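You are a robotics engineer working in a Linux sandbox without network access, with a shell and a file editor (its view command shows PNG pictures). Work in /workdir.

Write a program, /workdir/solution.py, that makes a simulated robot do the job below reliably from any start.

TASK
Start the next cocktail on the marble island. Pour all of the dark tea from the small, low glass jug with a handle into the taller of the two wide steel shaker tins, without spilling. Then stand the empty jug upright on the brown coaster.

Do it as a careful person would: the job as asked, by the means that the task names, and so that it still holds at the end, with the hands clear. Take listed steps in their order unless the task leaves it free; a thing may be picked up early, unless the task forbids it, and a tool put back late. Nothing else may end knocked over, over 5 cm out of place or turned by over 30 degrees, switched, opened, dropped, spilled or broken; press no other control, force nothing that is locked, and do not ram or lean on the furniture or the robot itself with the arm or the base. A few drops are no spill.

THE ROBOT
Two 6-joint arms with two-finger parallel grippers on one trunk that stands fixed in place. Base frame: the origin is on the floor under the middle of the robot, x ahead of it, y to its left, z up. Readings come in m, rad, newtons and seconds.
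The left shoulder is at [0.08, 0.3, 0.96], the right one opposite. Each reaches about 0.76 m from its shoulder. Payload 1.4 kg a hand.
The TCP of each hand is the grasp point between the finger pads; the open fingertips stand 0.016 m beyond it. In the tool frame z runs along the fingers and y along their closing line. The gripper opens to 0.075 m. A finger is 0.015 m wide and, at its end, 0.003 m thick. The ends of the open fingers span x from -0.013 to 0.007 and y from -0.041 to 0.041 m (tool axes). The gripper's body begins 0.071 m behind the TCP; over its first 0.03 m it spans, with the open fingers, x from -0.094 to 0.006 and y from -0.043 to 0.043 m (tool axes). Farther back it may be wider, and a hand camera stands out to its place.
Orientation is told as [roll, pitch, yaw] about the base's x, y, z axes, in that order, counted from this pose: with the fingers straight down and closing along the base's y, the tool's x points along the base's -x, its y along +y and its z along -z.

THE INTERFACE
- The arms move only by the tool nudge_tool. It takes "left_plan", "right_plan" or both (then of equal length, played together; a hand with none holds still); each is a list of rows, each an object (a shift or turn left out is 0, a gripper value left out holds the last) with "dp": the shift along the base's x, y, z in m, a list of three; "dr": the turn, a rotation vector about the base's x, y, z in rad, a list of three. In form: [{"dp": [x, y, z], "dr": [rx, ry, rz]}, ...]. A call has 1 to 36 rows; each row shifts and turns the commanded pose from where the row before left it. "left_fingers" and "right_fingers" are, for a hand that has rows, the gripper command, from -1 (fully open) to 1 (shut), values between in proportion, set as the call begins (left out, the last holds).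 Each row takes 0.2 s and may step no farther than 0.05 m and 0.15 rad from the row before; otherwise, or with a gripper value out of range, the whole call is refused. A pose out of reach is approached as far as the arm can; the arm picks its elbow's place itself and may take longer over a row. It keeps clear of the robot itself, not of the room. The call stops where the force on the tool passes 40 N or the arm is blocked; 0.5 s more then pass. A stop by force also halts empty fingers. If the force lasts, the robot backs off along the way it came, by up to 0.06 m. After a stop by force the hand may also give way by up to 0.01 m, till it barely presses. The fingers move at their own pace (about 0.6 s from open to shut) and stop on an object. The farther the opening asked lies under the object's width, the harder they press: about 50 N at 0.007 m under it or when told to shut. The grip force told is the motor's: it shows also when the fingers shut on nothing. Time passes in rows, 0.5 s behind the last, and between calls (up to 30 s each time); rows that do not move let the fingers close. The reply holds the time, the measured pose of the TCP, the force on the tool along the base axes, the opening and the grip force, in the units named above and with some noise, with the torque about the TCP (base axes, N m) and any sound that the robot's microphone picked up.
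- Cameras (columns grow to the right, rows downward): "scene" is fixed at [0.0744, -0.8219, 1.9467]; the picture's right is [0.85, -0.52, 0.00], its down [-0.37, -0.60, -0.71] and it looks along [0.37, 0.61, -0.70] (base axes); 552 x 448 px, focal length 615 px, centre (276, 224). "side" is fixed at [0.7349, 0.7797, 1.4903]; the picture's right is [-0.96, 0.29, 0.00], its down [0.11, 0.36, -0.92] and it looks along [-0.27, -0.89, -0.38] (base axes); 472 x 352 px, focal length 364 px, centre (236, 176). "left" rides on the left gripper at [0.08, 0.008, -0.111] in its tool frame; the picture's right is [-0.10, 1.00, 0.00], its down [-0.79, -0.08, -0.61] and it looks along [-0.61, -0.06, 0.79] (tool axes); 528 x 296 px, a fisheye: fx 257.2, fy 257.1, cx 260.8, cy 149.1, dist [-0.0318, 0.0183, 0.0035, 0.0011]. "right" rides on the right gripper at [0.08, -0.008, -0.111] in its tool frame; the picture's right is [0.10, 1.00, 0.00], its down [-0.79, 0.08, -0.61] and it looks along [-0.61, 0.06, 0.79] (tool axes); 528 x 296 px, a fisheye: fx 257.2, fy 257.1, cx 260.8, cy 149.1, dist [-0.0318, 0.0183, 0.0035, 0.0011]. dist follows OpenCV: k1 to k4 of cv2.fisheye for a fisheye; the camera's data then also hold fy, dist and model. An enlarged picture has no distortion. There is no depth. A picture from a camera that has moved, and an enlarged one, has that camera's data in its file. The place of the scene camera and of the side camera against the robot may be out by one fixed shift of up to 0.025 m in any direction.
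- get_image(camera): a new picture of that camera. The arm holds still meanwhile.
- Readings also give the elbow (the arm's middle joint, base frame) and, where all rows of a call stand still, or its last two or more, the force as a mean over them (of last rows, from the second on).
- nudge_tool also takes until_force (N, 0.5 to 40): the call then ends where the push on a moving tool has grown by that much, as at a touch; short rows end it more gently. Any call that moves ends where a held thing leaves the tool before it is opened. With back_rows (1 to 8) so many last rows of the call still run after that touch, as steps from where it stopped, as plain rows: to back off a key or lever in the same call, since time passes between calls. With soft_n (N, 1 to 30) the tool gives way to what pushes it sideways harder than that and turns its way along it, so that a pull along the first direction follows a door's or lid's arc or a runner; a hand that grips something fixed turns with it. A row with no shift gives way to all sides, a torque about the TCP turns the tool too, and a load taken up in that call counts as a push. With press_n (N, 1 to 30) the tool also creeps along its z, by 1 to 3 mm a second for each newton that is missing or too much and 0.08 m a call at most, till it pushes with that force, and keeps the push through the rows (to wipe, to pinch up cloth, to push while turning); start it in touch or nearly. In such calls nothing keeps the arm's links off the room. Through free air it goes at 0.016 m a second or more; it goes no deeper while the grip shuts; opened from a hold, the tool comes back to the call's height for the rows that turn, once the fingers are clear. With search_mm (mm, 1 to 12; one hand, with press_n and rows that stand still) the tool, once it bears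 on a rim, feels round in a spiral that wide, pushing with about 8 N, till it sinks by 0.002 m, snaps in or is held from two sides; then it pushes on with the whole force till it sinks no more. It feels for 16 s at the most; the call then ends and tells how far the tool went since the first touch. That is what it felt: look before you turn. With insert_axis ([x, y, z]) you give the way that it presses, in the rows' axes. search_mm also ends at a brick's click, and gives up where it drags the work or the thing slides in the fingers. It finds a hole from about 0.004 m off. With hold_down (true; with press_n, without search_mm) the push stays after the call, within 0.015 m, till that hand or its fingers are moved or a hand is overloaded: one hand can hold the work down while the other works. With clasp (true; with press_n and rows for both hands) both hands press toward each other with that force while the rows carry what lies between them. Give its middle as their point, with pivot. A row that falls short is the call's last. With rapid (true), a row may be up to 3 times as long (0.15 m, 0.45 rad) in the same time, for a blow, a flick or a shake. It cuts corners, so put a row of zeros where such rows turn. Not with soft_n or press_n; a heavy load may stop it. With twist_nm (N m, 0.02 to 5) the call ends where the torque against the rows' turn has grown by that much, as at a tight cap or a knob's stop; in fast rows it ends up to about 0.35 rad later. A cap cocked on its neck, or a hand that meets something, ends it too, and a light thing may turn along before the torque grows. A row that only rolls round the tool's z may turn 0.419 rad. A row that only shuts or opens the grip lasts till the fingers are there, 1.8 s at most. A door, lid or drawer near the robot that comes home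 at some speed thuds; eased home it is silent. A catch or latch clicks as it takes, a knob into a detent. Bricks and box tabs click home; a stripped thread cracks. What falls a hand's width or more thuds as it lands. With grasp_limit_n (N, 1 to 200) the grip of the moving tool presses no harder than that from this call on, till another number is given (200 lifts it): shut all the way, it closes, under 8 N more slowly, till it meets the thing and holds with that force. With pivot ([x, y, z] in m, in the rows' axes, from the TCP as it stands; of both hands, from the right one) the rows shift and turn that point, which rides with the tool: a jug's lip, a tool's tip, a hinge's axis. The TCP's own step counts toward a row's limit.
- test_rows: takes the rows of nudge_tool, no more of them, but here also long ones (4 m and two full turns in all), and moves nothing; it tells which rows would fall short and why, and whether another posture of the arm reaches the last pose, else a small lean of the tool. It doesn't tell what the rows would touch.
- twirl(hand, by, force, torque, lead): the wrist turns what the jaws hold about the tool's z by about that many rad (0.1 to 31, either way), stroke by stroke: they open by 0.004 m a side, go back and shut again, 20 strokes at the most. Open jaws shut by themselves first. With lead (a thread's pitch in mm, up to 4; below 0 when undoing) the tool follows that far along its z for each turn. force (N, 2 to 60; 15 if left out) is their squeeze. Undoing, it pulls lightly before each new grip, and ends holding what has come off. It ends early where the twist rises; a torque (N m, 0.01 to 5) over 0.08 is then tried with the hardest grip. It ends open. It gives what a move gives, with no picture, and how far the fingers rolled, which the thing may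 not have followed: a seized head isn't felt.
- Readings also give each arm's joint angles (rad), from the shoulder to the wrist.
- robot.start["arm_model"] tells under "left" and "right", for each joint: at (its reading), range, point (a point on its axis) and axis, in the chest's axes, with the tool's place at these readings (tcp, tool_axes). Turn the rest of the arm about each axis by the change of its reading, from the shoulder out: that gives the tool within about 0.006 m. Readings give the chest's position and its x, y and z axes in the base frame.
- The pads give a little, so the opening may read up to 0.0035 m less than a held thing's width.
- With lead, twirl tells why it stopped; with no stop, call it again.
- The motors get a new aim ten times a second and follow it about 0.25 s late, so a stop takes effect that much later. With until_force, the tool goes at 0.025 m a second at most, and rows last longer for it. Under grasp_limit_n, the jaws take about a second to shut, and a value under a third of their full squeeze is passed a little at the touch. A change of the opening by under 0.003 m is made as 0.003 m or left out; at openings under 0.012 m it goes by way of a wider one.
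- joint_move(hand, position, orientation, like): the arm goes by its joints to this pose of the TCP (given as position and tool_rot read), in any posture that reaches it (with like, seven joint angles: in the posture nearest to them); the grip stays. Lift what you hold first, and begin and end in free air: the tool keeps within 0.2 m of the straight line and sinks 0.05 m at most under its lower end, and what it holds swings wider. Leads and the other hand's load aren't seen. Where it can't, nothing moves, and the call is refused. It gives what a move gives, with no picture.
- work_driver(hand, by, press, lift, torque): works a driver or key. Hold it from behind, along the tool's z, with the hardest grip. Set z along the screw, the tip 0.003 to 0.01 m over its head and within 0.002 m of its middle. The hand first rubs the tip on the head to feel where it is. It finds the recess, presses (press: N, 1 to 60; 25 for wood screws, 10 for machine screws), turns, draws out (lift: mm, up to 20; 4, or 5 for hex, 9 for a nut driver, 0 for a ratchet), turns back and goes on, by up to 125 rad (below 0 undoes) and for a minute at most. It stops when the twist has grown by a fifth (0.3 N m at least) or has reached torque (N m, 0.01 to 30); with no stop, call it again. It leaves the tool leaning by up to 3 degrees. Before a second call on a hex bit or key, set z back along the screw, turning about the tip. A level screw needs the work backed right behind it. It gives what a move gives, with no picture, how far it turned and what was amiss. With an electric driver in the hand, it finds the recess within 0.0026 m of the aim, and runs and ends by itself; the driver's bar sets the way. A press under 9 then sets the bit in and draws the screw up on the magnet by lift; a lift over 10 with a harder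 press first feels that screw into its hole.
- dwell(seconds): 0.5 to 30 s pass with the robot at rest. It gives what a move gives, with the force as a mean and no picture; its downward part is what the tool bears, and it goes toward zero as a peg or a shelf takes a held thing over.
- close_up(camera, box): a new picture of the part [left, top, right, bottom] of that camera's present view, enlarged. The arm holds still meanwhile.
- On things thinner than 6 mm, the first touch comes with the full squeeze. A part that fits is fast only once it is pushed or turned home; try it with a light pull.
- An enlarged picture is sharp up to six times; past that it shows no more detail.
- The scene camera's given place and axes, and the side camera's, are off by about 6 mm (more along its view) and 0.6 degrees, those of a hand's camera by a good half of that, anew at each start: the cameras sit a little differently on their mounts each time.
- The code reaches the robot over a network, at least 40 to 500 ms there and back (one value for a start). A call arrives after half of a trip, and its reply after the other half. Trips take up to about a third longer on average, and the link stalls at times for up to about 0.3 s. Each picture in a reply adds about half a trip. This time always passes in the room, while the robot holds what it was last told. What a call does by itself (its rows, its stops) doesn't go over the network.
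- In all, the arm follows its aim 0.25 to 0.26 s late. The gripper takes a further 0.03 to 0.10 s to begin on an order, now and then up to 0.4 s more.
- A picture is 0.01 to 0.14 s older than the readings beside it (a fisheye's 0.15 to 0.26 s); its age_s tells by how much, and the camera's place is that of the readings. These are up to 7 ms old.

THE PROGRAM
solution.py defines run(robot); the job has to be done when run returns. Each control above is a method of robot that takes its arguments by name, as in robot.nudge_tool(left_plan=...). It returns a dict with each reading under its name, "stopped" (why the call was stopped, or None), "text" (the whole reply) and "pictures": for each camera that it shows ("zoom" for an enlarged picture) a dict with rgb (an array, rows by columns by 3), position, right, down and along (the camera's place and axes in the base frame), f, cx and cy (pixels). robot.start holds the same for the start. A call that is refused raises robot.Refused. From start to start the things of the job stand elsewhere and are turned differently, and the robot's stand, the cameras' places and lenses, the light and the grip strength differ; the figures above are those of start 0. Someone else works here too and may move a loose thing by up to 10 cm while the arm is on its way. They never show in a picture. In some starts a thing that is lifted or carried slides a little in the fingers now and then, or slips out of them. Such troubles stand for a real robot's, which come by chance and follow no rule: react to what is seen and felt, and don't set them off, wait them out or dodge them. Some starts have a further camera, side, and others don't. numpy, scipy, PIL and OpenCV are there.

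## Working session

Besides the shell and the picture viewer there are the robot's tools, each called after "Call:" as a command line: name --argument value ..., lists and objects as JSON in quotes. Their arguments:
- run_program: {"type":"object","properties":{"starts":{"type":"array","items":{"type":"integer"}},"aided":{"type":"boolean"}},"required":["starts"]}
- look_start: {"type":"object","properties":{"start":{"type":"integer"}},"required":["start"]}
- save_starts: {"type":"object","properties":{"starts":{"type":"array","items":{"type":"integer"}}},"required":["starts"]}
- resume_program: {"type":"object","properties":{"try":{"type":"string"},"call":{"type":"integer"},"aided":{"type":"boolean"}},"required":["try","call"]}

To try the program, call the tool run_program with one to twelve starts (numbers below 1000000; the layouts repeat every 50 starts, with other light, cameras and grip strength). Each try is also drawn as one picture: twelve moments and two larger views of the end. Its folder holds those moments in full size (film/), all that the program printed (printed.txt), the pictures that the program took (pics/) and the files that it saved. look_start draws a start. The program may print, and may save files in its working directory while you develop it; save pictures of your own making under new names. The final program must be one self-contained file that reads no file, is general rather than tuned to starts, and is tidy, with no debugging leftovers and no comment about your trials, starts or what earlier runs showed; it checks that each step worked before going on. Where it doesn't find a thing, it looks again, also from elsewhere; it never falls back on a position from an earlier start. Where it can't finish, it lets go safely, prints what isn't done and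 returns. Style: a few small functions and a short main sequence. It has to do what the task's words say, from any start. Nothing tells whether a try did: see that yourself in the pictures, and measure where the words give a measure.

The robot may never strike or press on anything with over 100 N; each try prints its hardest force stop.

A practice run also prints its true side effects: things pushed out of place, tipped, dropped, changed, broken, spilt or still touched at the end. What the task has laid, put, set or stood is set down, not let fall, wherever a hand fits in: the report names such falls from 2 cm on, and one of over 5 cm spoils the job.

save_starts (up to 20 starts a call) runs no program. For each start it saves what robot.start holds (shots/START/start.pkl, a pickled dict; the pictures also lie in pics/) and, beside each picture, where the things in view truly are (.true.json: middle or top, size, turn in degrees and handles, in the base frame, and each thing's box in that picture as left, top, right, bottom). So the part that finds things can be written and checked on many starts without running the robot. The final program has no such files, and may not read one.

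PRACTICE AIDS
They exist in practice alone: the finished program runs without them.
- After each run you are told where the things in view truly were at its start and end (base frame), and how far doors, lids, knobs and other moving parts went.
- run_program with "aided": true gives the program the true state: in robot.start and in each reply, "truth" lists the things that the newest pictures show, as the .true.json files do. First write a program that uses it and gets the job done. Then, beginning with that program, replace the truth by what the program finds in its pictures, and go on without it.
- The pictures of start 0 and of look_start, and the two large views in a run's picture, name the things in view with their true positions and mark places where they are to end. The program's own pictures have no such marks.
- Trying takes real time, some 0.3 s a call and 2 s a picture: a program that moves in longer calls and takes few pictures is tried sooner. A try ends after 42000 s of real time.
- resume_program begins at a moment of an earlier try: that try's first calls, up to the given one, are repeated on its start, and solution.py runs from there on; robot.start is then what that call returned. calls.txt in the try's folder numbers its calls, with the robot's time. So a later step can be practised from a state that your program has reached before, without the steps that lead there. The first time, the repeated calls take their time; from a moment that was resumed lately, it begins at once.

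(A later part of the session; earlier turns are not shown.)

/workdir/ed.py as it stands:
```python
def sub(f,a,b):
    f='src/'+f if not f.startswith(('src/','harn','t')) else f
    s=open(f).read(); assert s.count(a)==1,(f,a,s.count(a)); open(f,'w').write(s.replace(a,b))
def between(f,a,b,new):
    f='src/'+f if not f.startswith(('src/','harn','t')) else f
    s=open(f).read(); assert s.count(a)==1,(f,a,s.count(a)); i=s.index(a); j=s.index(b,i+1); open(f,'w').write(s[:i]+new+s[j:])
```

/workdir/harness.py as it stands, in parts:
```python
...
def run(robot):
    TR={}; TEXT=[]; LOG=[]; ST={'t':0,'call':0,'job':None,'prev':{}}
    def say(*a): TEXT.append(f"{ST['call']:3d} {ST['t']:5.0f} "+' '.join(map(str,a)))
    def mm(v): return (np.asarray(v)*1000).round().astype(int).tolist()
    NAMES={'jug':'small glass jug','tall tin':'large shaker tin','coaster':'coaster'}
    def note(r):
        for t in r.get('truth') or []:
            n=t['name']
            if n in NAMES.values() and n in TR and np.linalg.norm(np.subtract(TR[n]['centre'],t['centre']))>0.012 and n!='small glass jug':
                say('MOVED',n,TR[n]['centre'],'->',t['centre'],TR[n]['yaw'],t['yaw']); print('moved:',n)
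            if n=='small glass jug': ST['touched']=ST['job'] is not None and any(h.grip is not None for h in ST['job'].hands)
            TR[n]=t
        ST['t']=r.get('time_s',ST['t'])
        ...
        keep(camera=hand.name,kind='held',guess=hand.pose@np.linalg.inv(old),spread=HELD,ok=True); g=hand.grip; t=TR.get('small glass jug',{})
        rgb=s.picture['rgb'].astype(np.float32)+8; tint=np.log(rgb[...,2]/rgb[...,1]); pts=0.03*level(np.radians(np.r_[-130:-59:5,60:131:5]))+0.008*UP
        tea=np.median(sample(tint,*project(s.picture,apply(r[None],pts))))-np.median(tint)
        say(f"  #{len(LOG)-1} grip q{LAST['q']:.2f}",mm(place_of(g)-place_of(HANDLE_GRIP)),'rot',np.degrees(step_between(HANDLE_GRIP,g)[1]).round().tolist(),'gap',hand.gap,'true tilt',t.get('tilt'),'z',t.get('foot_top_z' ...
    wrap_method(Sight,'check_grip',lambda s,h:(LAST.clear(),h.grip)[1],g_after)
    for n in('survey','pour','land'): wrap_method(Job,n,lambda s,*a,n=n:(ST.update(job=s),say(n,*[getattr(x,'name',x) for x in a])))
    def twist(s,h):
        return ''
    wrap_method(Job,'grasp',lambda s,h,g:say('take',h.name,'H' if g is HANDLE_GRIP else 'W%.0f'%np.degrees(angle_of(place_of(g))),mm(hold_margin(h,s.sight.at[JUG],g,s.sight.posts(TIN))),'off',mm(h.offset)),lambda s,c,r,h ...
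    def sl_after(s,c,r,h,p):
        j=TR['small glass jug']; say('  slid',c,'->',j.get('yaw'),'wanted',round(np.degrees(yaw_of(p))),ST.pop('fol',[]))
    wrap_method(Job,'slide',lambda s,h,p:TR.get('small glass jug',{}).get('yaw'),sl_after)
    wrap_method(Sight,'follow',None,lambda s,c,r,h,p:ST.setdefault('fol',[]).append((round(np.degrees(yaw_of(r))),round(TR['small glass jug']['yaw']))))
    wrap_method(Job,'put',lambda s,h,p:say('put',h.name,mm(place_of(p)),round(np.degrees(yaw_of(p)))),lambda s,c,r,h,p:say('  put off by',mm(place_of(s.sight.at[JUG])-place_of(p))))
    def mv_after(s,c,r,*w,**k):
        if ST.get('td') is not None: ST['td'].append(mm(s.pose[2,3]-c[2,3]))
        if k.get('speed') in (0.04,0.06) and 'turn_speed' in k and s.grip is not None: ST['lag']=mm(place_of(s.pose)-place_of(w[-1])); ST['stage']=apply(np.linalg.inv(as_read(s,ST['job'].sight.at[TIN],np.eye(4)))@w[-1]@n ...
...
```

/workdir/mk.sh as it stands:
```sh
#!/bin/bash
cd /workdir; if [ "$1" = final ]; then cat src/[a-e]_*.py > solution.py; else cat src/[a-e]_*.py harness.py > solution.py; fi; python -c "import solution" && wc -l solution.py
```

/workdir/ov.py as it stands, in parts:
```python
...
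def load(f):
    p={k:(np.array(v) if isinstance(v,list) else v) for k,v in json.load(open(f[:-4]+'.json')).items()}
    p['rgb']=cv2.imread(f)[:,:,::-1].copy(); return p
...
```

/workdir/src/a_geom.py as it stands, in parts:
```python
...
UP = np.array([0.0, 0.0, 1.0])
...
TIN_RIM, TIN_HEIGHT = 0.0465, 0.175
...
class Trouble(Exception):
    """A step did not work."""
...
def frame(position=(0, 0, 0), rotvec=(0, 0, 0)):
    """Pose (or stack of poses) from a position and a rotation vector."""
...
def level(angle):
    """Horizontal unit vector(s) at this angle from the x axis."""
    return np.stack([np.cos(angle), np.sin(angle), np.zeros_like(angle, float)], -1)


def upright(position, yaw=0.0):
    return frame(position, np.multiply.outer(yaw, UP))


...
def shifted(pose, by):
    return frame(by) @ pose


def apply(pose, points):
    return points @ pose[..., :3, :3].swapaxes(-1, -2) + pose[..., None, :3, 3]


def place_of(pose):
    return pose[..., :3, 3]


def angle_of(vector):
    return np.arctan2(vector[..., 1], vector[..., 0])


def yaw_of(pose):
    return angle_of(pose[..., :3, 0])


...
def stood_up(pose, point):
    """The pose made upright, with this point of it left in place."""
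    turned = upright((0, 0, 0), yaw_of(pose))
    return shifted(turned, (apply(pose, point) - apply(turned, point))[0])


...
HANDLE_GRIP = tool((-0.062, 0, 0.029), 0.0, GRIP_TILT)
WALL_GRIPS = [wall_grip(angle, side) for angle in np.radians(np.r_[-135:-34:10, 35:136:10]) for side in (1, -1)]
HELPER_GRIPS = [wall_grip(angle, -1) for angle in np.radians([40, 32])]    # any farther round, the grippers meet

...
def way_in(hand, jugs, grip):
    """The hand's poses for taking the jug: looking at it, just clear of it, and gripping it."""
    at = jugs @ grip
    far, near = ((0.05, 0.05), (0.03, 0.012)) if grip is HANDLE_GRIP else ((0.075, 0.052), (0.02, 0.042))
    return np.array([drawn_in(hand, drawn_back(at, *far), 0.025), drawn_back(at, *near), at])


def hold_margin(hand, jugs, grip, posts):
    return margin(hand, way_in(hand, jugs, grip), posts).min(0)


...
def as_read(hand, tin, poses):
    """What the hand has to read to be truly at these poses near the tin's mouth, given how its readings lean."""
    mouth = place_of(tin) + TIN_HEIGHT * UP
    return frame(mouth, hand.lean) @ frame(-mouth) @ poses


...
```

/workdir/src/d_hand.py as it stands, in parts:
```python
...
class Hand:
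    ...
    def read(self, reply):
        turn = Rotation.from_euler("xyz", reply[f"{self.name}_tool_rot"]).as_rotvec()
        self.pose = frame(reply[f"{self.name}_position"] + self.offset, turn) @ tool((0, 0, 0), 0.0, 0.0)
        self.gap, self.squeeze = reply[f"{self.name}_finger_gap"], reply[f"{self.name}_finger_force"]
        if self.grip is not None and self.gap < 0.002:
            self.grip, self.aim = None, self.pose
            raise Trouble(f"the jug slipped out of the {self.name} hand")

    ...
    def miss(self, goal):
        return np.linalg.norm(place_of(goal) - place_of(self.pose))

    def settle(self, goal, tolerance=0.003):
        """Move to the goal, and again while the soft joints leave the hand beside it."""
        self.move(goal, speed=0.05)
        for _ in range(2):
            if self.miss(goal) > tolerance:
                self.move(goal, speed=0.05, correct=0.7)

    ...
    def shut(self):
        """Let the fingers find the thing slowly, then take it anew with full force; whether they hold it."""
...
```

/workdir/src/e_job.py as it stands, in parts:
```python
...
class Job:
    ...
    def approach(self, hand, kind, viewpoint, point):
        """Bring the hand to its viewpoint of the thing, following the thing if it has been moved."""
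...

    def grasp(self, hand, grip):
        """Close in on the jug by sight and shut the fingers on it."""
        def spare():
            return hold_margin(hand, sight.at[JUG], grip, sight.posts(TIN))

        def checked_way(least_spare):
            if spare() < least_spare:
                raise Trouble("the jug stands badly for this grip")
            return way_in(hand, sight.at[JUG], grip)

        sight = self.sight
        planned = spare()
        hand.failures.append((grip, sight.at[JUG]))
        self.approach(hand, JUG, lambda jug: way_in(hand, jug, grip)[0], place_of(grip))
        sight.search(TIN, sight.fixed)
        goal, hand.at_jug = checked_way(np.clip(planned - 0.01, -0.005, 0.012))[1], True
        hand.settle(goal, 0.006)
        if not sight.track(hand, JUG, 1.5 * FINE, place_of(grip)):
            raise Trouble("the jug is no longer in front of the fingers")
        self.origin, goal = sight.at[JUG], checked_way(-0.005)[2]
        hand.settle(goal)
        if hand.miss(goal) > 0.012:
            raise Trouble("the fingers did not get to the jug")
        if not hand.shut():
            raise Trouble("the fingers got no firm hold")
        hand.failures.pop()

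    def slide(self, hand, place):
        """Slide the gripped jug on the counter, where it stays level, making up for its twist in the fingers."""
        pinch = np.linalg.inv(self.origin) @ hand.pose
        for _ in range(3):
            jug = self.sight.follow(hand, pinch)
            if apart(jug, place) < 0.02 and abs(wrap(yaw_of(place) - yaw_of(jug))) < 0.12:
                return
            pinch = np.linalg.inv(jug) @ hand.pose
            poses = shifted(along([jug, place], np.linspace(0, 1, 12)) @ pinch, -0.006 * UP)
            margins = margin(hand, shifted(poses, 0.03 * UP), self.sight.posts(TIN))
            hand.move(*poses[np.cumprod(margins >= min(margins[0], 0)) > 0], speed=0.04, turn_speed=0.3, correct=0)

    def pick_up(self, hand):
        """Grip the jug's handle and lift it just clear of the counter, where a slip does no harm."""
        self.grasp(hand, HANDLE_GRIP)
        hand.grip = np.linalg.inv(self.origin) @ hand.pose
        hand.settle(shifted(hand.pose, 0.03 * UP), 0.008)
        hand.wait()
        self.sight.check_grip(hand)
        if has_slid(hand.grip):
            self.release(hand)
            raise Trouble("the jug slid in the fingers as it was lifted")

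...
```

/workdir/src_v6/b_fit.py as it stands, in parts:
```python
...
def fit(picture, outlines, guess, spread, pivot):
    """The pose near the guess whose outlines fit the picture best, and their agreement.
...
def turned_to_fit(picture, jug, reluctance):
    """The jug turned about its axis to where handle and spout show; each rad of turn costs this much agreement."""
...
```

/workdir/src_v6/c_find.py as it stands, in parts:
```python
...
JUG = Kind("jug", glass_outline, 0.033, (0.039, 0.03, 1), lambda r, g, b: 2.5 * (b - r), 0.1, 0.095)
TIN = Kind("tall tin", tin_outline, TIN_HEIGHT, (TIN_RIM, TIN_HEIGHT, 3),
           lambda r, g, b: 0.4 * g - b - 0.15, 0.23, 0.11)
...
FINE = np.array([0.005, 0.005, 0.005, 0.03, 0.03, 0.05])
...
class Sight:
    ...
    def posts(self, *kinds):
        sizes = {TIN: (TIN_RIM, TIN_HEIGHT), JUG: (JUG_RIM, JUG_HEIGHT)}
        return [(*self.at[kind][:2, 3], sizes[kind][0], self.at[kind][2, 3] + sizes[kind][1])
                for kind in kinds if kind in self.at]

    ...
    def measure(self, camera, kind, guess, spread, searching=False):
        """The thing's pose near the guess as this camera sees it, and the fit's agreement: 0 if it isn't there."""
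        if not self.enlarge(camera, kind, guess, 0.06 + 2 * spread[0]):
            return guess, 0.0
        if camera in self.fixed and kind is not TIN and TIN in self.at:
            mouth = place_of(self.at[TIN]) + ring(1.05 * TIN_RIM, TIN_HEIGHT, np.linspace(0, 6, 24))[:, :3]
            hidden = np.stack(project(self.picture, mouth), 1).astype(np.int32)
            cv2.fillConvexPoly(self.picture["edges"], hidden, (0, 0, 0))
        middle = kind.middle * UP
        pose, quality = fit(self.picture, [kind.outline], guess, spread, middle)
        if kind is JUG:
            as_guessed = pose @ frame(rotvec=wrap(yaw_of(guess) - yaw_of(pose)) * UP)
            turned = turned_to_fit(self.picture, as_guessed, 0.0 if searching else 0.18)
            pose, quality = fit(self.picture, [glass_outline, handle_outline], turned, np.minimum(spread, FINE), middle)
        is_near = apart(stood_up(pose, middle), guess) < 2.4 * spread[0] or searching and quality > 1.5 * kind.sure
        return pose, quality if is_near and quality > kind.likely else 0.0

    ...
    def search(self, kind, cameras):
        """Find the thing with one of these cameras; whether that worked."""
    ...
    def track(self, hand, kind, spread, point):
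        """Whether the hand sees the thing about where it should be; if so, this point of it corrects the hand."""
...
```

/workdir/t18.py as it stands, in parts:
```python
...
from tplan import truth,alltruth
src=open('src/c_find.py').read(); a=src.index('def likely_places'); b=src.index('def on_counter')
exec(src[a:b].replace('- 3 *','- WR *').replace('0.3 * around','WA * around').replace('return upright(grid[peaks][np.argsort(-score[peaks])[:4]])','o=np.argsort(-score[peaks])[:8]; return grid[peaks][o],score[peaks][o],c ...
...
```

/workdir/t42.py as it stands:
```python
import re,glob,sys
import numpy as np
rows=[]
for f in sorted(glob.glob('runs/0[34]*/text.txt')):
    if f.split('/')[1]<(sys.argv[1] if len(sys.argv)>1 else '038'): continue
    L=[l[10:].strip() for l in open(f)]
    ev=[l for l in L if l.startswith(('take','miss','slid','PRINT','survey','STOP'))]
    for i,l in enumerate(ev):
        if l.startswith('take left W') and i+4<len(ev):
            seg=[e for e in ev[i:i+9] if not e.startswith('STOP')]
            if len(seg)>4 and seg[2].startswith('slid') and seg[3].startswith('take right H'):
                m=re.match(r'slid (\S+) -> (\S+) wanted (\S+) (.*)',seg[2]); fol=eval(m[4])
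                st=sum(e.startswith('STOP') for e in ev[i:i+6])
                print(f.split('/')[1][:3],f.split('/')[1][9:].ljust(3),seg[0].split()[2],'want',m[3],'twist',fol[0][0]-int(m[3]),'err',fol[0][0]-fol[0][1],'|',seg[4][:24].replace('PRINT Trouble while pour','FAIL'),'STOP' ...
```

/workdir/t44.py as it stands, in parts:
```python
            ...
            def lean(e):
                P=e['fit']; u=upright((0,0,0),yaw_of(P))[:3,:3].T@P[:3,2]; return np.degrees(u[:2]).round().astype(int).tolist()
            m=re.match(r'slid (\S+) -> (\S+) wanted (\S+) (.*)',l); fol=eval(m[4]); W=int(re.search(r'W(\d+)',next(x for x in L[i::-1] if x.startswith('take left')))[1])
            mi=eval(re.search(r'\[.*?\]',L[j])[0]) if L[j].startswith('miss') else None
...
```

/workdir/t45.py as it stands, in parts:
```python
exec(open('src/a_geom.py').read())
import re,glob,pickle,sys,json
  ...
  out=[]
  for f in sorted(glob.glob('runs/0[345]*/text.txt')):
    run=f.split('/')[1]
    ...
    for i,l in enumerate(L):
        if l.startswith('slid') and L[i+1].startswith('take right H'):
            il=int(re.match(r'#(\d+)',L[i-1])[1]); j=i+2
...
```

```bash
cd /workdir; export OMP_NUM_THREADS=1; cat > t46.py <<'E'
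exec(open('src/a_geom.py').read())
import re,glob,pickle,sys
X=[];Y=[];N=[]
for f in sorted(glob.glob('runs/0[345]*/text.txt')):
    run=f.split('/')[1]
    if run<(sys.argv[1] if len(sys.argv)>1 else '039') or run[:3] in('044','046'): continue
    LOG=pickle.load(open(f.replace('text.txt','log.pkl'),'rb'))
    L=[l[10:].strip() for l in open(f) if 'STOP' not in l]
    for i,l in enumerate(L):
        if l.startswith('slid') and L[i+1].startswith('take right H'):
            k=next(k for k in range(i,0,-1) if 'left jug s8' in L[k]); e=LOG[int(re.match(r'#(\d+)',L[k])[1])]
            mi=eval(re.search(r'\[.*?\]',next(x for x in L[k:] if x.startswith('miss')))[0])
            m=re.match(r'slid (\S+) -> (\S+) wanted (\S+) (.*)',l); fol=eval(m[4]); W=int(re.search(r'W(\d+)',next(x for x in L[i::-1] if x.startswith('take left')))[1])
            R=upright((0,0,0),yaw_of(e['fit'])+np.radians(W))[:3,:3]; u=np.degrees(R.T@e['fit'][:3,2])
            mr=upright((0,0,0),np.radians(W))[:3,:3].T@mi
            X.append([1,u[0],u[1],W-45]); Y.append([fol[0][0]-int(m[3]),fol[0][1]-e['truth']['small glass jug']['yaw']]); N.append(run[:3]+'_'+run[9:])
X=np.array(X);Y=np.array(Y,float)
c=np.linalg.lstsq(X,Y,rcond=None)[0]; print('const, radial lean, tangential lean, W\n',c.round(2).T,'\nsd',Y.std(0).round(1),'->',(Y-X@c).std(0).round(1),len(X),'lean sd',X.std(0).round(1),'mean',X.mean(0).round(1))
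o=np.argsort(Y[:,0])
for k in [*o[:10],*o[-10:]]: print(N[k],X[k,1:].round().astype(int).tolist(),Y[k].astype(int).tolist(),end='; ')
E
python t46.py
```

```text
const, radial lean, tangential lean, W
 [[-0.26 -0.59  0.51  0.3 ]
 [ 0.55 -0.71  0.73  0.39]] 
sd [6.6 8.3] -> [6.3 8. ] 84 lean sd [0.  2.5 2.5 2.7] mean [ 1.   0.5  2.7 -0.6]
045_76 [2, 2, -13] [-15, -17]; 045_76 [2, 2, -5] [-12, -14]; 039_31 [2, 2, 0] [-11, -11]; 039_31 [2, 2, 0] [-9, -11]; 040_50 [3, 5, 0] [-9, -8]; 041_31 [2, 2, 0] [-9, -10]; 039_32 [-2, 6, 0] [-8, -11]; 042_54 [0, 1, 0] [-8, -14]; 043_76 [1, 0, 0] [-8, -10]; 043_71 [4, 4, 0] [-7, -8]; 042_63 [-5, 0, 0] [10, 15]; 039_37 [-5, 8, 0] [11, 14]; 039_35 [-1, 4, 0] [11, 14]; 043_69 [0, 4, 0] [11, 17]; 040_61 [4, 3, 0] [12, 14]; 043_67 [-2, 4, 0] [12, 14]; 045_61 [5, 5, -5] [12, 14]; 039_28 [2, 8, 0] [14, 18]; 045_82 [-2, 2, -5] [15, 15]; 045_28 [0, 7, -5] [22, 27]; 
```

```bash
cd /workdir; python - <<'E'
from ed import *
sub('a_geom.py','np.radians([40, 32])]','np.radians([42, 34])]')
sub('a_geom.py','''def apply(pose, points):''','''def turned(pose, rotvec, point):
    return frame(point, rotvec) @ frame(-point) @ pose


def apply(pose, points):''')
sub('a_geom.py','''    turned = upright((0, 0, 0), yaw_of(pose))
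    return shifted(turned, (apply(pose, point) - apply(turned, point))[0])''','''    erect = upright((0, 0, 0), yaw_of(pose))
    return shifted(erect, (apply(pose, point) - apply(erect, point))[0])''')
sub('a_geom.py','''    mouth = place_of(tin) + TIN_HEIGHT * UP
    return frame(mouth, hand.lean) @ frame(-mouth) @ poses
''','''    return turned(poses, hand.lean, place_of(tin) + TIN_HEIGHT * UP)
''')
sub('a_geom.py','''def hold_margin(''','''def as_seen(hand, jug, grip):
    """The jug's pose with the sideways lean that it has in the readings of the hand which takes it so."""
    at = jug @ grip
    ahead = level(angle_of(at[:3, 2]))
    return turned(jug, (hand.lean @ ahead) * ahead, place_of(at))


def hold_margin(''')
between('e_job.py','    def grasp(self, hand, grip):','    def slide(','''    def grasp(self, hand, grip):
        """Close in on the jug by sight and shut the fingers on it; returns the hand's pose in the jug's frame."""
        def spare():
            return hold_margin(hand, sight.at[JUG], grip, sight.posts(TIN))

        def checked_jug(least_spare):
            if spare() < least_spare:
                raise Trouble("the jug stands badly for this grip")
            return as_seen(hand, sight.at[JUG], grip)

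        sight = self.sight
        planned = spare()
        hand.failures.append((grip, sight.at[JUG]))
        self.approach(hand, JUG, lambda jug: way_in(hand, jug, grip)[0], place_of(grip))
        sight.search(TIN, sight.fixed)
        jug, hand.at_jug = checked_jug(np.clip(planned - 0.01, -0.005, 0.012)), True
        hand.settle(way_in(hand, jug, grip)[1], 0.006)
        if not sight.track(hand, JUG, 1.5 * FINE, place_of(grip)):
            raise Trouble("the jug is no longer in front of the fingers")
        self.origin, jug = sight.at[JUG], checked_jug(-0.005)
        hand.settle(jug @ grip)
        if hand.miss(jug @ grip) > 0.012:
            raise Trouble("the fingers did not get to the jug")
        if not hand.shut():
            raise Trouble("the fingers got no firm hold")
        hand.failures.pop()
        return np.linalg.inv(jug) @ hand.pose

''')
sub('e_job.py','''        self.grasp(hand, HANDLE_GRIP)
        hand.grip = np.linalg.inv(self.origin) @ hand.pose
''','''        hand.grip = self.grasp(hand, HANDLE_GRIP)
''')
sub('e_job.py','''        self.grasp(hand, HANDLE_GRIP)
        helper.failures.pop()
        hand.grip, helper.grip = np.linalg.inv(self.origin) @ [hand.pose, helper.pose]
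''','''        hand.grip = self.grasp(hand, HANDLE_GRIP)
        helper.failures.pop()
        helper.grip = hand.grip @ np.linalg.inv(hand.pose) @ helper.pose
''')
sub('c_find.py','''            turned = turned_to_fit(self.picture, as_guessed, 0.0 if searching else 0.18)
            pose, quality = fit(self.picture, [glass_outline, handle_outline], turned, np.minimum(spread, FINE), middle)''','''            pose = turned_to_fit(self.picture, as_guessed, 0.0 if searching else 0.18)
            pose, quality = fit(self.picture, [glass_outline, handle_outline], pose, np.minimum(spread, FINE), middle)''')
sub('harness.py',"say('  miss',mm(place_of(np.linalg.inv(s.origin)@h.pose)-place_of(g)),mm(h.gap),round(h.squeeze),twist(s,h))","say('  miss',mm(place_of(r)-place_of(g)),mm(h.gap),round(h.squeeze),'roll',round(np.degrees(h.lean@level(angle_of(h.pose[:3,2])))),'tilt',TR['small glass jug'].get('tilt'))")
E
grep -n "turned" src/*.py; cat src/b_fit.py | sed -n 1,160p; ./mk.sh
```

```text
src/a_geom.py:6:is first turned on the counter.
src/a_geom.py:63:def turned(pose, rotvec, point):
src/a_geom.py:242:    return turned(jug, (hand.lean @ ahead) * ahead, place_of(at))
src/a_geom.py:293:    return turned(poses, hand.lean, place_of(tin) + TIN_HEIGHT * UP)
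src/a_geom.py:364:    half_turned = (yaw_of(jug) + yaw_of(goal)) / 2
src/a_geom.py:365:    tops = [upright((jug[0, 3] - back, jug[1, 3] + aside, goal[2, 3]), half_turned) @ frame(rotvec=NOSE_UP)
src/b_fit.py:61:    """The two silhouette lines of a turned body with this profile."""
src/b_fit.py:146:def turned_to_fit(picture, jug, reluctance):
src/b_fit.py:147:    """The jug turned about its axis to where handle and spout show; each rad of turn costs this much agreement."""
src/c_find.py:107:            pose = turned_to_fit(self.picture, as_guessed, 0.0 if searching else 0.18)


# ---------------------------------------------------------------- fitting outlines to pictures

def project(picture, points):
    """Columns and rows at which points appear."""
    relative = (points - picture["position"]) @ np.array([picture["right"], picture["down"], picture["along"]]).T
    x, y, z = np.moveaxis(relative, -1, 0)
    if "dist" in picture:
        radius = np.hypot(x, y) + 1e-9
        angle = np.arctan2(radius, z)
        scale = angle * np.polyval([*picture["dist"][::-1], 1], angle ** 2) / radius
    else:
        scale = 1 / np.maximum(z, 1e-3)
    return (picture["cx"] - 0.5 + picture["f"] * x * scale,
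            picture["cy"] - 0.5 + picture.get("fy", picture["f"]) * y * scale)


def pixels_per_metre(picture, point):
    return picture["f"] / np.linalg.norm(point - picture["position"])


def sample(image, columns, rows):
    return cv2.remap(image, columns.astype(np.float32), rows.astype(np.float32), cv2.INTER_LINEAR)


def blurred(image, sigma):
    return cv2.GaussianBlur(image, (0, 0), sigma)


def edge_field(rgb):
    """Direction of sharp edges and thin lines as a doubled-angle vector, however faint, and their strength."""
    image = blurred(rgb.astype(np.float32), 0.6)
    image -= blurred(image, 1.7)
    dx, dy = cv2.Sobel(image, -1, 1, 0, scale=1 / 8), cv2.Sobel(image, -1, 0, 1, scale=1 / 8)
    xx, yy, xy = (dx * dx).sum(-1), (dy * dy).sum(-1), (dx * dy).sum(-1)
    energy = xx + yy
    grain = np.median(energy[::3, ::3]) + 0.1
    weight = 1 / (energy + 0.6 * blurred(energy, 2.0) + 1.5 * grain)
    strength = -1.5 / (1 + np.sqrt(energy / grain) / 5)
    return np.dstack([(yy - xx) * weight, -2 * xy * weight, strength - strength.mean()])


def brownness(rgb):
    """A grey picture in which cork is light, whatever its grain and shadows."""
    red, _, blue = np.moveaxis(blurred(rgb.astype(np.float32), 1.0) + 8, -1, 0)
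    return np.dstack([400 * (red - blue) / (red + blue)] * 3)


def curve(points):
    """Points along a line, each with the line's direction."""
    direction = np.gradient(points, axis=0)
    return np.hstack([points, direction / np.linalg.norm(direction, axis=1, keepdims=True)])


def ring(radii, heights, angles):
    return curve(np.reshape(radii, (-1, 1)) * level(angles) + np.outer(heights, UP))


def flanks(radii, heights, eye, grow):
    """The two silhouette lines of a turned body with this profile."""
    z = np.linspace(heights[0], heights[-1], 24)
    radius = np.interp(z, heights, radii) + grow
    opening = np.arccos(np.clip((radius + np.gradient(radius, z) * (eye[2] - z)) / np.hypot(*eye[:2]), -1, 1))
    return np.vstack([ring(radius, z, angle_of(eye) + side * opening) for side in (1, -1)])


def glass_outline(eye, grow):
    """The jug's rim, flanks and rounded foot as seen from the eye, swollen by grow."""
    above = np.copysign(1, eye[2])
    front = np.linspace(-1.5, 1.5, 48) + np.arccos(above)
    under = np.arctan2(above * (np.cos(front) * np.hypot(*eye[:2]) - 0.04), abs(eye[2]))
    corner = max(0.003 + grow, 0.0)
    return np.vstack([ring(0.0455 + grow, 0.0655, np.linspace(0, 2 * np.pi, 72)),
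                      ring(0.0374 + corner * np.cos(under), 0.003 - corner * np.sin(under), angle_of(eye) + front),
                      flanks((0.0406, 0.0412, 0.042, 0.0432, 0.0453), (0.005, 0.016, 0.04, 0.052, 0.061), eye, grow)])


def handle_outline(eye, grow):
    """The two sides of the handle's loop, and the spout."""
    sweep = np.linspace(-1.75, 1.9, 30)
    loop = curve(np.outer(np.cos(sweep), (-0.0182, 0, 0)) + np.outer(np.sin(sweep), (-0.0033, 0, 0.0204))
                 + (-0.0502, 0, 0.0344))
    across = np.cross(loop[:, 3:], eye - loop[:, :3])
    across = np.pad((0.0035 + grow) * across / np.linalg.norm(across, axis=1, keepdims=True), ((0, 0), (0, 3)))
    angles = np.linspace(-0.3, 0.3, 21)
    return np.vstack([loop + across, loop - across, ring(0.0546 + grow - 0.024 * abs(angles), 0.0653, angles)])


def tin_outline(eye, grow):
    angles = np.linspace(0, 2 * np.pi, 96)
    return np.vstack([ring(0.046 + grow, TIN_HEIGHT + 0.5 * grow * np.cos(angles), angle_of(-eye) + angles),
                      flanks((0.0384, 0.0435, 0.045, 0.0462), (0.06, 0.12, 0.14, 0.17), eye, grow)])


def coaster_outline(eye, grow):
    front = angle_of(eye) + np.linspace(-1.5, 1.5, 36)
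    return np.vstack([ring(COASTER_RADIUS + grow, -0.7 * grow, front),
                      ring(COASTER_RADIUS + grow, COASTER_HEIGHT + 0.7 * grow, front + np.pi)])


def lines_of(outlines, picture, pose, gap):
    """Points, directions and weights of a thing's outlines: edges belong on them, and not a gap outside."""
    eye = (picture["position"] - place_of(pose)) @ pose[:3, :3]
    return np.vstack([np.pad(outline(eye, grow), ((0, 0), (0, 1)), constant_values=weight)
                      for outline in outlines for grow, weight in ((-gap, 0.3), (0.0, 1.0), (gap, -0.9))])


def agreement(picture, field, lines, poses):
    """How well the lines at each pose lie on the picture's edges: about 0 by chance."""
    u, v = project(picture, apply(poses, lines[:, :3]))
    ends = project(picture, apply(poses[0], np.stack([lines[:, :3], lines[:, :3] + 0.001 * lines[:, 3:6]])))
    du, dv = np.diff(ends, axis=1)[:, 0]
    length = np.hypot(du, dv) + 1e-6
    wanted = np.stack([(du * du - dv * dv) / length, 2 * du * dv / length, length], 1) * lines[:, 6:]
    wanted = wanted[:, :field.shape[2]]
    return sample(field, u, v).reshape(len(poses), -1) @ wanted.ravel() / (length.max() * (lines[:, 6] == 1).sum())


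def fit(picture, outlines, guess, spread, pivot):
    """The pose near the guess whose outlines fit the picture best, and their agreement.

    spread gives the expected errors along and about the thing's own axes, turns about the pivot.
    """
    def poses_at(offsets):
        steps = offsets * spread
        return guess @ frame(pivot + steps[:, :3], steps[:, 3:]) @ frame(np.negative(pivot))

    random = np.random.default_rng(0)
    directions = picture["edges"][..., :2].copy()
    scale = pixels_per_metre(picture, place_of(guess) + pivot[2] * UP)
    offsets = np.vstack([np.zeros(6), random.normal(size=(8000, 6))])
    for sigma in np.geomspace(np.clip(0.15 * max(spread[:3]) * scale, 1.5, 6.0), 1.0, 6):
        field = blurred(directions, sigma)
        lines = lines_of(outlines, picture, poses_at(offsets[:1])[0], max(0.002, 1.5 * sigma / scale))
        for _ in range(4):
            score = agreement(picture, field, lines, poses_at(offsets))
            order = np.argsort(0.004 * (offsets ** 2).sum(1) / sigma - score)[:80]
            best, quality = offsets[order], score[order[0]]
            parents, a, b = best[random.integers(len(best), size=(3, 600))]
            children = parents + random.uniform(0, 0.8, (600, 1)) * (a - b)
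            offsets = np.vstack([best, children + 0.01 * sigma * random.normal(size=(600, 6))])
    return poses_at(best[:1])[0], quality


def turned_to_fit(picture, jug, reluctance):
    """The jug turned about its axis to where handle and spout show; each rad of turn costs this much agreement."""
    field = blurred(picture["edges"], 1.6)
    body = lines_of([glass_outline], picture, jug, 0.003)
    width = round(0.0018 * pixels_per_metre(picture, place_of(jug)))
    for u, v in zip(*project(picture, apply(jug, body[body[:, 6] > 0, :3]))):
        cv2.circle(field, (round(u), round(v)), width, (0, 0, 0), -1)
    turns = np.radians(np.arange(-180, 180, 3.0))
    poses = jug @ upright((0, 0, 0), turns)
    votes = [agreement(picture, field, lines_of([handle_outline], picture, pose, 0.003), pose[None])[0]
             for pose in poses]
    return poses[np.argmax(votes - reluctance * abs(turns))]


def shows_tea(picture, jug):
1282 solution.py
```

```bash
cd /workdir; tail -c 300 solution.py; awk 'length>120' src/*.py
```

```text
 except Exception: say(traceback.format_exc()); _print(traceback.format_exc()[-600:])
    finally:
        j,c=tpose(JUG),tpose(COASTER)
        if j is not None: say('final',mm(place_of(j)-place_of(c)))
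        pickle.dump(LOG,open('log.pkl','wb')); open('text.txt','w').write('\n'.join(TEXT)+'\n')
```

Call:
run_program --starts '[76,50,31,57,28,86,87,89]' --aided true

```text
start 76: the program ran to its end; ended at 380 s after 201 calls; force stops 0; side effects: none; picture: runs/047_start76/film.png
truly, at the start (base frame, m): small glass jug middle [0.614, 0.028, 0.948], turned -1.0 degrees; large shaker tin middle [0.585, -0.128, 1.003], turned 133.0 degrees; coaster middle [0.533, 0.152, 0.918], turned 92.0 degrees; vodka bottle middle [0.68, 0.293, 1.067], turned 82.0 degrees; tall cocktail glass middle [0.65, -0.473, 0.994], turned 90.0 degrees; tall cocktail glass middle [0.646, -0.572, 0.994], turned 90.0 degrees; ice cube middle [0.661, -0.573, 1.057], turned -94.0 degrees; long bar spoon middle [0.807, 0.123, 0.921], turned -175.0 degrees; wooden cork stopper middle [0.68, 0.293, 1.219], turned 82.0 degrees; steel jigger middle [0.814, 0.172, 0.976], turned 90.0 degrees; black napkin middle [0.778, 0.076, 0.917], its own corners [[0.871, 0.01, 0.916], [0.872, 0.016, 0.917], [0.864, 0.014, 0.918], [0.864, 0.016, 0.919]], 26% lying open
truly, at the end (base frame, m): small glass jug middle [0.525, 0.15, 0.954], turned 44.0 degrees; large shaker tin middle [0.585, -0.128, 1.003], turned 133.0 degrees; coaster middle [0.533, 0.152, 0.918], turned 92.0 degrees; vodka bottle middle [0.68, 0.293, 1.067], turned 82.0 degrees; tall cocktail glass middle [0.65, -0.473, 0.994], turned 90.0 degrees
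truly, parts that move: island barware drawer slides from 0 (shut) to 400 (open) mm: 0 at the start, 0 to 0 on the way, 0 at the end
Trouble while pouring the tea into the tall tin: the fingers did not get to the jug.

start 50: the program ran to its end; ended at 264 s after 142 calls; force stops 0; side effects: none; picture: runs/047_start50/film.png
truly, at the start (base frame, m): small glass jug middle [0.638, -0.047, 0.948], turned 21.0 degrees; large shaker tin middle [0.662, -0.213, 1.003], turned -32.0 degrees; coaster middle [0.591, 0.174, 0.918], turned 6.0 degrees; vodka bottle middle [0.73, 0.243, 1.067], turned 82.0 degrees; tall cocktail glass middle [0.7, -0.523, 0.994], turned 90.0 degrees; ice cube middle [0.685, -0.517, 1.054], turned 71.0 degrees; ice cube middle [0.715, -0.514, 1.055], turned -56.0 degrees; tall cocktail glass middle [0.696, -0.622, 0.994], turned 90.0 degrees
truly, at the end (base frame, m): small glass jug middle [0.581, 0.168, 0.954], turned 43.0 degrees; large shaker tin middle [0.662, -0.213, 1.003], turned -32.0 degrees; coaster middle [0.591, 0.174, 0.918], turned 6.0 degrees
truly, parts that move: island barware drawer slides from 0 (shut) to 400 (open) mm: 0 at the start, 0 to 0 on the way, 0 at the end

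start 31: the program ran to its end; ended at 233 s after 116 calls; force stops 0; side effects: none; picture: runs/047_start31/film.png
truly, at the start (base frame, m): small glass jug middle [0.563, -0.005, 0.948], turned 49.0 degrees; large shaker tin middle [0.635, -0.222, 1.003], turned -11.0 degrees; coaster middle [0.547, 0.205, 0.918], turned 5.0 degrees; vodka bottle middle [0.68, 0.293, 1.067], turned 82.0 degrees; tall cocktail glass middle [0.65, -0.473, 0.994], turned 90.0 degrees; tall cocktail glass middle [0.646, -0.572, 0.994], turned 90.0 degrees; long bar spoon middle [0.807, 0.123, 0.921], turned -175.0 degrees; wooden cork stopper middle [0.68, 0.293, 1.219], turned 82.0 degrees; steel jigger middle [0.814, 0.172, 0.976], turned 90.0 degrees; black napkin middle [0.778, 0.076, 0.917], its own corners [[0.871, 0.01, 0.916], [0.872, 0.016, 0.917], [0.864, 0.014, 0.918], [0.864, 0.016, 0.919]], 26% lying open
truly, at the end (base frame, m): small glass jug middle [0.537, 0.193, 0.954], turned 48.0 degrees; large shaker tin middle [0.635, -0.222, 1.003], turned -11.0 degrees; coaster middle [0.548, 0.205, 0.918], turned 5.0 degrees; vodka bottle middle [0.68, 0.293, 1.067], turned 82.0 degrees; tall cocktail glass middle [0.65, -0.473, 0.994], turned 90.0 degrees
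truly, parts that move: island barware drawer slides from 0 (shut) to 400 (open) mm: 0 at the start, 0 to 0 on the way, 0 at the end

start 57: the program ran to its end; ended at 371 s after 216 calls; force stops 0; side effects: none; picture: runs/047_start57/film.png
truly, at the start (base frame, m): small glass jug middle [0.59, 0.043, 0.948], turned -90.0 degrees; large shaker tin middle [0.572, -0.222, 1.003], turned -126.0 degrees; coaster middle [0.545, 0.251, 0.918], turned -136.0 degrees; vodka bottle middle [0.68, 0.293, 1.067], turned 82.0 degrees; tall cocktail glass middle [0.65, -0.473, 0.994], turned 90.0 degrees; ice cube middle [0.635, -0.467, 1.054], turned 71.0 degrees; ice cube middle [0.665, -0.464, 1.055], turned -56.0 degrees; tall cocktail glass middle [0.646, -0.572, 0.994], turned 90.0 degrees; ice cube middle [0.636, -0.565, 1.055], turned 70.0 degrees; ice cube middle [0.661, -0.573, 1.057], turned -94.0 degrees; long bar spoon middle [0.807, 0.123, 0.921], turned -175.0 degrees; wooden cork stopper middle [0.68, 0.293, 1.219], turned 82.0 degrees; steel jigger middle [0.814, 0.172, 0.976], turned 90.0 degrees; black napkin middle [0.778, 0.076, 0.917], its own corners [[0.871, 0.01, 0.916], [0.872, 0.016, 0.917], [0.864, 0.014, 0.918], [0.864, 0.016, 0.919]], 26% lying open
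truly, at the end (base frame, m): small glass jug middle [0.532, 0.26, 0.954], turned -5.0 degrees; large shaker tin middle [0.572, -0.222, 1.003], turned -126.0 degrees; coaster middle [0.545, 0.251, 0.918], turned -136.0 degrees; ice cube middle [0.635, -0.467, 1.054], turned 71.0 degrees; vodka bottle middle [0.68, 0.293, 1.067], turned 82.0 degrees; tall cocktail glass middle [0.65, -0.473, 0.994], turned 90.0 degrees; ice cube middle [0.665, -0.464, 1.055], turned -56.0 degrees
truly, parts that move: island barware drawer slides from 0 (shut) to 400 (open) mm: 0 at the start, 0 to 0 on the way, 0 at the end

start 28: the program ran to its end; ended at 341 s after 190 calls; force stops 0; side effects: none; picture: runs/047_start28/film.png
truly, at the start (base frame, m): small glass jug middle [0.551, 0.066, 0.948], turned 4.0 degrees; large shaker tin middle [0.605, -0.07, 1.003], turned -30.0 degrees; coaster middle [0.522, 0.281, 0.918], turned 52.0 degrees; tall cocktail glass middle [0.65, -0.423, 0.994], turned 90.0 degrees; ice cube middle [0.635, -0.417, 1.054], turned 71.0 degrees; vodka bottle middle [0.68, 0.343, 1.067], turned 82.0 degrees; ice cube middle [0.665, -0.414, 1.055], turned -56.0 degrees; tall cocktail glass middle [0.646, -0.522, 0.994], turned 90.0 degrees; long bar spoon middle [0.807, 0.173, 0.921], turned -175.0 degrees; black napkin middle [0.778, 0.126, 0.917], its own corners [[0.871, 0.06, 0.916], [0.872, 0.066, 0.917], [0.864, 0.064, 0.918], [0.864, 0.066, 0.919]], 26% lying open; steel jigger middle [0.814, 0.222, 0.976], turned 90.0 degrees; lime wedge middle [0.808, -0.441, 0.95], turned -130.0 degrees; wooden cork stopper middle [0.68, 0.343, 1.219], turned 82.0 degrees
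truly, at the end (base frame, m): small glass jug middle [0.517, 0.276, 0.954], turned -1.0 degrees; large shaker tin middle [0.605, -0.07, 1.003], turned -30.0 degrees; coaster middle [0.522, 0.281, 0.918], turned 52.0 degrees; ice cube middle [0.635, -0.417, 1.054], turned 71.0 degrees; tall cocktail glass middle [0.65, -0.423, 0.994], turned 90.0 degrees; ice cube middle [0.665, -0.414, 1.055], turned -56.0 degrees; vodka bottle middle [0.68, 0.343, 1.067], turned 82.0 degrees
truly, parts that move: island barware drawer slides from 0 (shut) to 400 (open) mm: 0 at the start, 0 to 0 on the way, 0 at the end

start 86: the program ran to its end; ended at 378 s after 224 calls; force stops 0; side effects: none; picture: runs/047_start86/film.png
truly, at the start (base frame, m): small glass jug middle [0.578, 0.071, 0.948], turned 178.0 degrees; large shaker tin middle [0.626, -0.173, 1.003], turned -33.0 degrees; coaster middle [0.525, 0.247, 0.918], turned -147.0 degrees; vodka bottle middle [0.68, 0.293, 1.067], turned 82.0 degrees; tall cocktail glass middle [0.65, -0.473, 0.994], turned 90.0 degrees; ice cube middle [0.635, -0.467, 1.054], turned 71.0 degrees; ice cube middle [0.665, -0.464, 1.055], turned -56.0 degrees; tall cocktail glass middle [0.646, -0.572, 0.994], turned 90.0 degrees; ice cube middle [0.636, -0.565, 1.055], turned 70.0 degrees; ice cube middle [0.661, -0.573, 1.057], turned -94.0 degrees; long bar spoon middle [0.807, 0.123, 0.921], turned -175.0 degrees; wooden cork stopper middle [0.68, 0.293, 1.219], turned 82.0 degrees; steel jigger middle [0.814, 0.172, 0.976], turned 90.0 degrees; black napkin middle [0.778, 0.076, 0.917], its own corners [[0.871, 0.01, 0.916], [0.872, 0.016, 0.917], [0.864, 0.014, 0.918], [0.864, 0.016, 0.919]],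 26% lying open
truly, at the end (base frame, m): small glass jug middle [0.516, 0.252, 0.954], turned -4.0 degrees; large shaker tin middle [0.626, -0.173, 1.003], turned -33.0 degrees; coaster middle [0.525, 0.247, 0.918], turned -147.0 degrees; ice cube middle [0.635, -0.467, 1.054], turned 71.0 degrees; vodka bottle middle [0.68, 0.293, 1.067], turned 82.0 degrees; tall cocktail glass middle [0.65, -0.473, 0.994], turned 90.0 degrees
truly, parts that move: island barware drawer slides from 0 (shut) to 400 (open) mm: 0 at the start, 0 to 0 on the way, 0 at the end

start 87: the program ran to its end; ended at 250 s after 144 calls; force stops 0; side effects: none; picture: runs/047_start87/film.png
truly, at the start (base frame, m): small glass jug middle [0.588, 0.004, 0.948], turned 90.0 degrees; large shaker tin middle [0.51, -0.194, 1.003], turned -53.0 degrees; coaster middle [0.465, 0.179, 0.918], turned -168.0 degrees; vodka bottle middle [0.63, 0.293, 1.067], turned 82.0 degrees; tall cocktail glass middle [0.6, -0.473, 0.994], turned 90.0 degrees; ice cube middle [0.585, -0.467, 1.054], turned 71.0 degrees; ice cube middle [0.615, -0.464, 1.055], turned -56.0 degrees; tall cocktail glass middle [0.596, -0.572, 0.994], turned 90.0 degrees
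truly, at the end (base frame, m): small glass jug middle [0.458, 0.178, 0.954], turned 49.0 degrees; large shaker tin middle [0.51, -0.194, 1.003], turned -53.0 degrees; coaster middle [0.465, 0.179, 0.918], turned -168.0 degrees; ice cube middle [0.585, -0.467, 1.054], turned 71.0 degrees; vodka bottle middle [0.63, 0.293, 1.067], turned 82.0 degrees; tall cocktail glass middle [0.6, -0.473, 0.994], turned 90.0 degrees; ice cube middle [0.615, -0.464, 1.055], turned -56.0 degrees; wooden cork stopper middle [0.63, 0.293, 1.219], turned 82.0 degrees; tall cocktail glass middle [0.596, -0.572, 0.994], turned 90.0 degrees
truly, parts that move: island barware drawer slides from 0 (shut) to 400 (open) mm: 0 at the start, 0 to 0 on the way, 0 at the end

start 89: the program ran to its end; ended at 398 s after 218 calls; force stops 0; side effects: none; picture: runs/047_start89/film.png
truly, at the start (base frame, m): small glass jug middle [0.638, 0.054, 0.948], turned 90.0 degrees; large shaker tin middle [0.634, -0.1, 1.003], turned 142.0 degrees; coaster middle [0.564, 0.189, 0.918], turned 83.0 degrees; tall cocktail glass middle [0.65, -0.423, 0.994], turned 90.0 degrees; vodka bottle middle [0.68, 0.343, 1.067], turned 82.0 degrees; ice cube middle [0.635, -0.417, 1.054], turned 71.0 degrees; ice cube middle [0.665, -0.414, 1.055], turned -56.0 degrees; tall cocktail glass middle [0.646, -0.522, 0.994], turned 90.0 degrees; ice cube middle [0.636, -0.515, 1.055], turned 70.0 degrees; ice cube middle [0.661, -0.523, 1.057], turned -94.0 degrees; long bar spoon middle [0.807, 0.173, 0.921], turned -175.0 degrees; black napkin middle [0.778, 0.126, 0.917], its own corners [[0.871, 0.06, 0.916], [0.872, 0.066, 0.917], [0.864, 0.064, 0.918], [0.864, 0.066, 0.919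]], 26% lying open; steel jigger middle [0.814, 0.222, 0.976], turned 90.0 degrees; wooden cork stopper middle [0.68, 0.343, 1.219], turned 82.0 degrees; lime wedge middle [0.808, -0.441, 0.95], turned -130.0 degrees
truly, at the end (base frame, m): small glass jug middle [0.556, 0.182, 0.954], turned 40.0 degrees; large shaker tin middle [0.634, -0.1, 1.003], turned 142.0 degrees; coaster middle [0.564, 0.189, 0.918], turned 83.0 degrees; ice cube middle [0.635, -0.417, 1.054], turned 71.0 degrees; tall cocktail glass middle [0.65, -0.423, 0.994], turned 90.0 degrees; ice cube middle [0.665, -0.414, 1.055], turned -56.0 degrees; vodka bottle middle [0.68, 0.343, 1.067], turned 82.0 degrees; ice cube middle [0.636, -0.515, 1.055], turned 70.0 degrees
truly, parts that move: island barware drawer slides from 0 (shut) to 400 (open) mm: 0 at the start, 0 to 0 on the way, 0 at the end
Trouble while pouring the tea into the tall tin: the jug is no longer in front of the fingers.
```

```bash
cd /workdir; python t42.py 047 | sed 's/, /,/g'; grep -h -E 'miss' runs/047*/text.txt | cut -c18- | sed 's/, /,/g' | tr '\n' '|'; echo; grep -v STOP runs/047_start76/text.txt | sed -n 20,52p | cut -c11-130; grep -B7 -A6 PRINT runs/047_start89/text.txt | cut -c11-140
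```

```text
047 28  W42 want 39 twist 25 err -5 | miss [1,0,0] 6 50 roll STOP
047 31  W42 want 50 twist -11 err 5 | miss [1,1,1] 7 57 roll 
047 50  W42 want 32 twist -3 err 0 | miss [1,-1,1] 6 50 rol 
047 57  W42 want 19 twist -1 err 0 | miss [1,1,-2] 7 53 rol 
047 76  W42 want 24 twist -13 err 4 | FAIL 
047 76  W34 want 26 twist -13 err 1 | miss [1,1,-1] 6 53 rol 
047 86  W42 want 58 twist -9 err 2 | miss [2,1,1] 7 53 roll 
047 87  W42 want 45 twist 11 err -6 | miss [0,1,0] 6 51 roll 
047 89  W42 want 26 twist 9 err 0 | FAIL 
047 89  W34 want 28 twist 7 err -1 | miss [0,-1,-2] 7 57 ro 
[0,1,0] 6 51 roll 4 tilt 0|[1,-5,4] 4 50 roll -1 tilt 1|[1,0,0] 6 50 roll -2 tilt 4|[2,0,0] 6 50 roll -5 tilt 0|[-2,-6,3] 7 57 roll -3 tilt 1|[1,1,1] 7 57 roll 4 tilt 3|[1,0,0] 6 50 roll 2 tilt 0|[-2,-3,0] 7 50 roll -2 tilt 2|[1,-1,1] 6 50 roll 3 tilt 4|[2,3,0] 5 53 roll -3 tilt 1|[0,0,-1] 7 53 roll 1 tilt 0|[0,-2,2] 6 53 roll -1 tilt 0|[1,1,-2] 7 53 roll -4 tilt 1|[3,-1,3] 5 53 roll 2 tilt 0|[4,0,2] 6 53 roll -1 tilt 0|[0,-3,3] 7 52 roll -1 tilt 1|[-2,-4,4] 6 54 roll -3 tilt 1|[1,1,-1] 6 53 roll 2 tilt 5|[-4,3,2] 6 53 roll 6 tilt 1|[0,-4,3] 6 53 roll 1 tilt 1|[-3,-5,2] 6 53 roll 3 tilt 2|[2,1,1] 7 53 roll -2 tilt 3|[2,-1,0] 6 53 roll 4 tilt 0|[0,-4,4] 6 50 roll 8 tilt 1|[1,-5,5] 5 50 roll 6 tilt 1|[0,1,0] 6 51 roll -3 tilt 3|[-1,-4,7] 6 57 roll -2 tilt 2|[-2,-5,4] 7 57 roll -2 tilt 3|[-3,-5,5] 6 57 roll -3 tilt 2|[-4,-4,2] 6 57 roll -2 tilt 0|[0,-1,-2] 7 57 roll -1 tilt 2|
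  #13 scene jug s20 q0.23  -guess [0, 5, 1] -true [9, 22, 1] yaw1 tilt1
  #14 scene coaster s20 q0.51  -guess [-3, 2, 6] -true [1, 22, 6] 
take left W42 103 off [7, 21, 5]
  #15 left jug s13 q0.24  -guess [-6, -5, -2] -true [4, 16, -1] yaw3 tilt1
  #16 scene tall tin s20 q0.36  -guess [-2, 2, 2] -true [4, 24, 2] 
  #17 left jug s8 q0.23  -guess [-1, 2, 3] -true [9, 23, 3] yaw2 tilt3
  miss [0, -3, 3] 7 52 roll -1 tilt 1
  #18 left jug s13 q0.20  -guess [-5, -3, 1] -true [14, 22, 1] yaw4 tilt1
  #19 left jug s13 q0.20  -guess [1, 0, 1] -true [13, 19, 2] yaw5 tilt3
  slid 7.0 -> 20.0 wanted 24 [(11, 7), (25, 20)]
take right H 36 off [-4, -8, -19]
  #20 right jug s13 q0.20  -guess [-7, -5, 5] -true [5, 14, 4] yaw0 tilt7
  #21 scene tall tin s20 q0.35  -guess [-1, 1, 2] -true [5, 23, 2] 
  #22 right jug s8 q0.16  -guess [0, -5, 5] -true [12, 14, 4] yaw0 tilt6
PRINT Trouble while pouring the tea into the tall tin: the fingers did not get to the jug.
pour
survey
  #23 scene tall tin s20 q0.35  -guess [-4, 5, 5] -true [2, 26, 5] 
  #24 scene jug s20 q0.23  -guess [9, 17, 1] -true [9, 23, 2] yaw1 tilt1
  #25 scene coaster s20 q0.53  -guess [-4, 3, 7] -true [0, 23, 7] 
take left W34 96 off [14, 24, 5]
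  #26 left jug s13 q0.26  -guess [2, -3, -2] -true [11, 19, -1] yaw3 tilt2
  #27 scene tall tin s20 q0.36  -guess [-2, 3, 3] -true [3, 25, 3] 
  #28 left jug s8 q0.24  -guess [-2, 1, 4] -true [8, 23, 4] yaw-0 tilt3
  miss [-2, -4, 4] 6 54 roll -3 tilt 1
  #29 left jug s13 q0.20  -guess [-6, -3, 3] -true [12, 23, 3] yaw1 tilt1
  #30 left jug s13 q0.19  -guess [1, 0, 3] -true [13, 19, 3] yaw-1 tilt2
  slid 12.0 -> 25.0 wanted 26 [(13, 12), (24, 25)]
take right H 42 off [2, 1, -18]
  #31 right jug s13 q0.20  -guess [1, 4, 6] -true [12, 24, 5] yaw1 tilt4
  #32 scene tall tin s20 q0.35  -guess [-3, 3, 4] -true [3, 25, 4] 
  #33 right jug s8 q0.14  -guess [3, -6, 1] -true [15, 14, 0] yaw0 tilt5
  miss [1, 1, -1] 6 53 roll 2 tilt 5
  #26 left jug s13 q0.21  -guess [10, -1, 3] -true [5, -16, 2] yaw0 tilt4
  #27 left jug s13 q0.23  -guess [3, -1, 0] -true [5, -18, 2] yaw2 tilt4
  slid 35.0 -> 28.0 wanted 26 [(35, 35), (30, 28)]
take right H 37 off [6, -28, 14]
  #28 right jug s13 q0.15  -guess [15, -6, 3] -true [19, -24, 1] yaw3 tilt4
  #29 scene tall tin s20 q0.38  -guess [-3, 3, 6] -true [-5, -16, 6] 
  #30 right jug s8 q0.14 REJECT -guess [19, 4, 3] -true [24, -14, 1] yaw0 tilt2
PRINT Trouble while pouring the tea into the tall tin: the jug is no longer in front of the fingers.
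pour
survey
  #31 scene tall tin s20 q0.38  -guess [-4, 4, 7] -true [-6, -16, 7] 
  #32 scene jug s20 q0.25  -guess [2, 0, 0] -true [5, -19, 1] yaw-0 tilt1
  #33 scene coaster s20 q0.55  -guess [-3, 2, 8] -true [-2, -19, 8] 
take left W34 66 off [-3, -22, -7]
```

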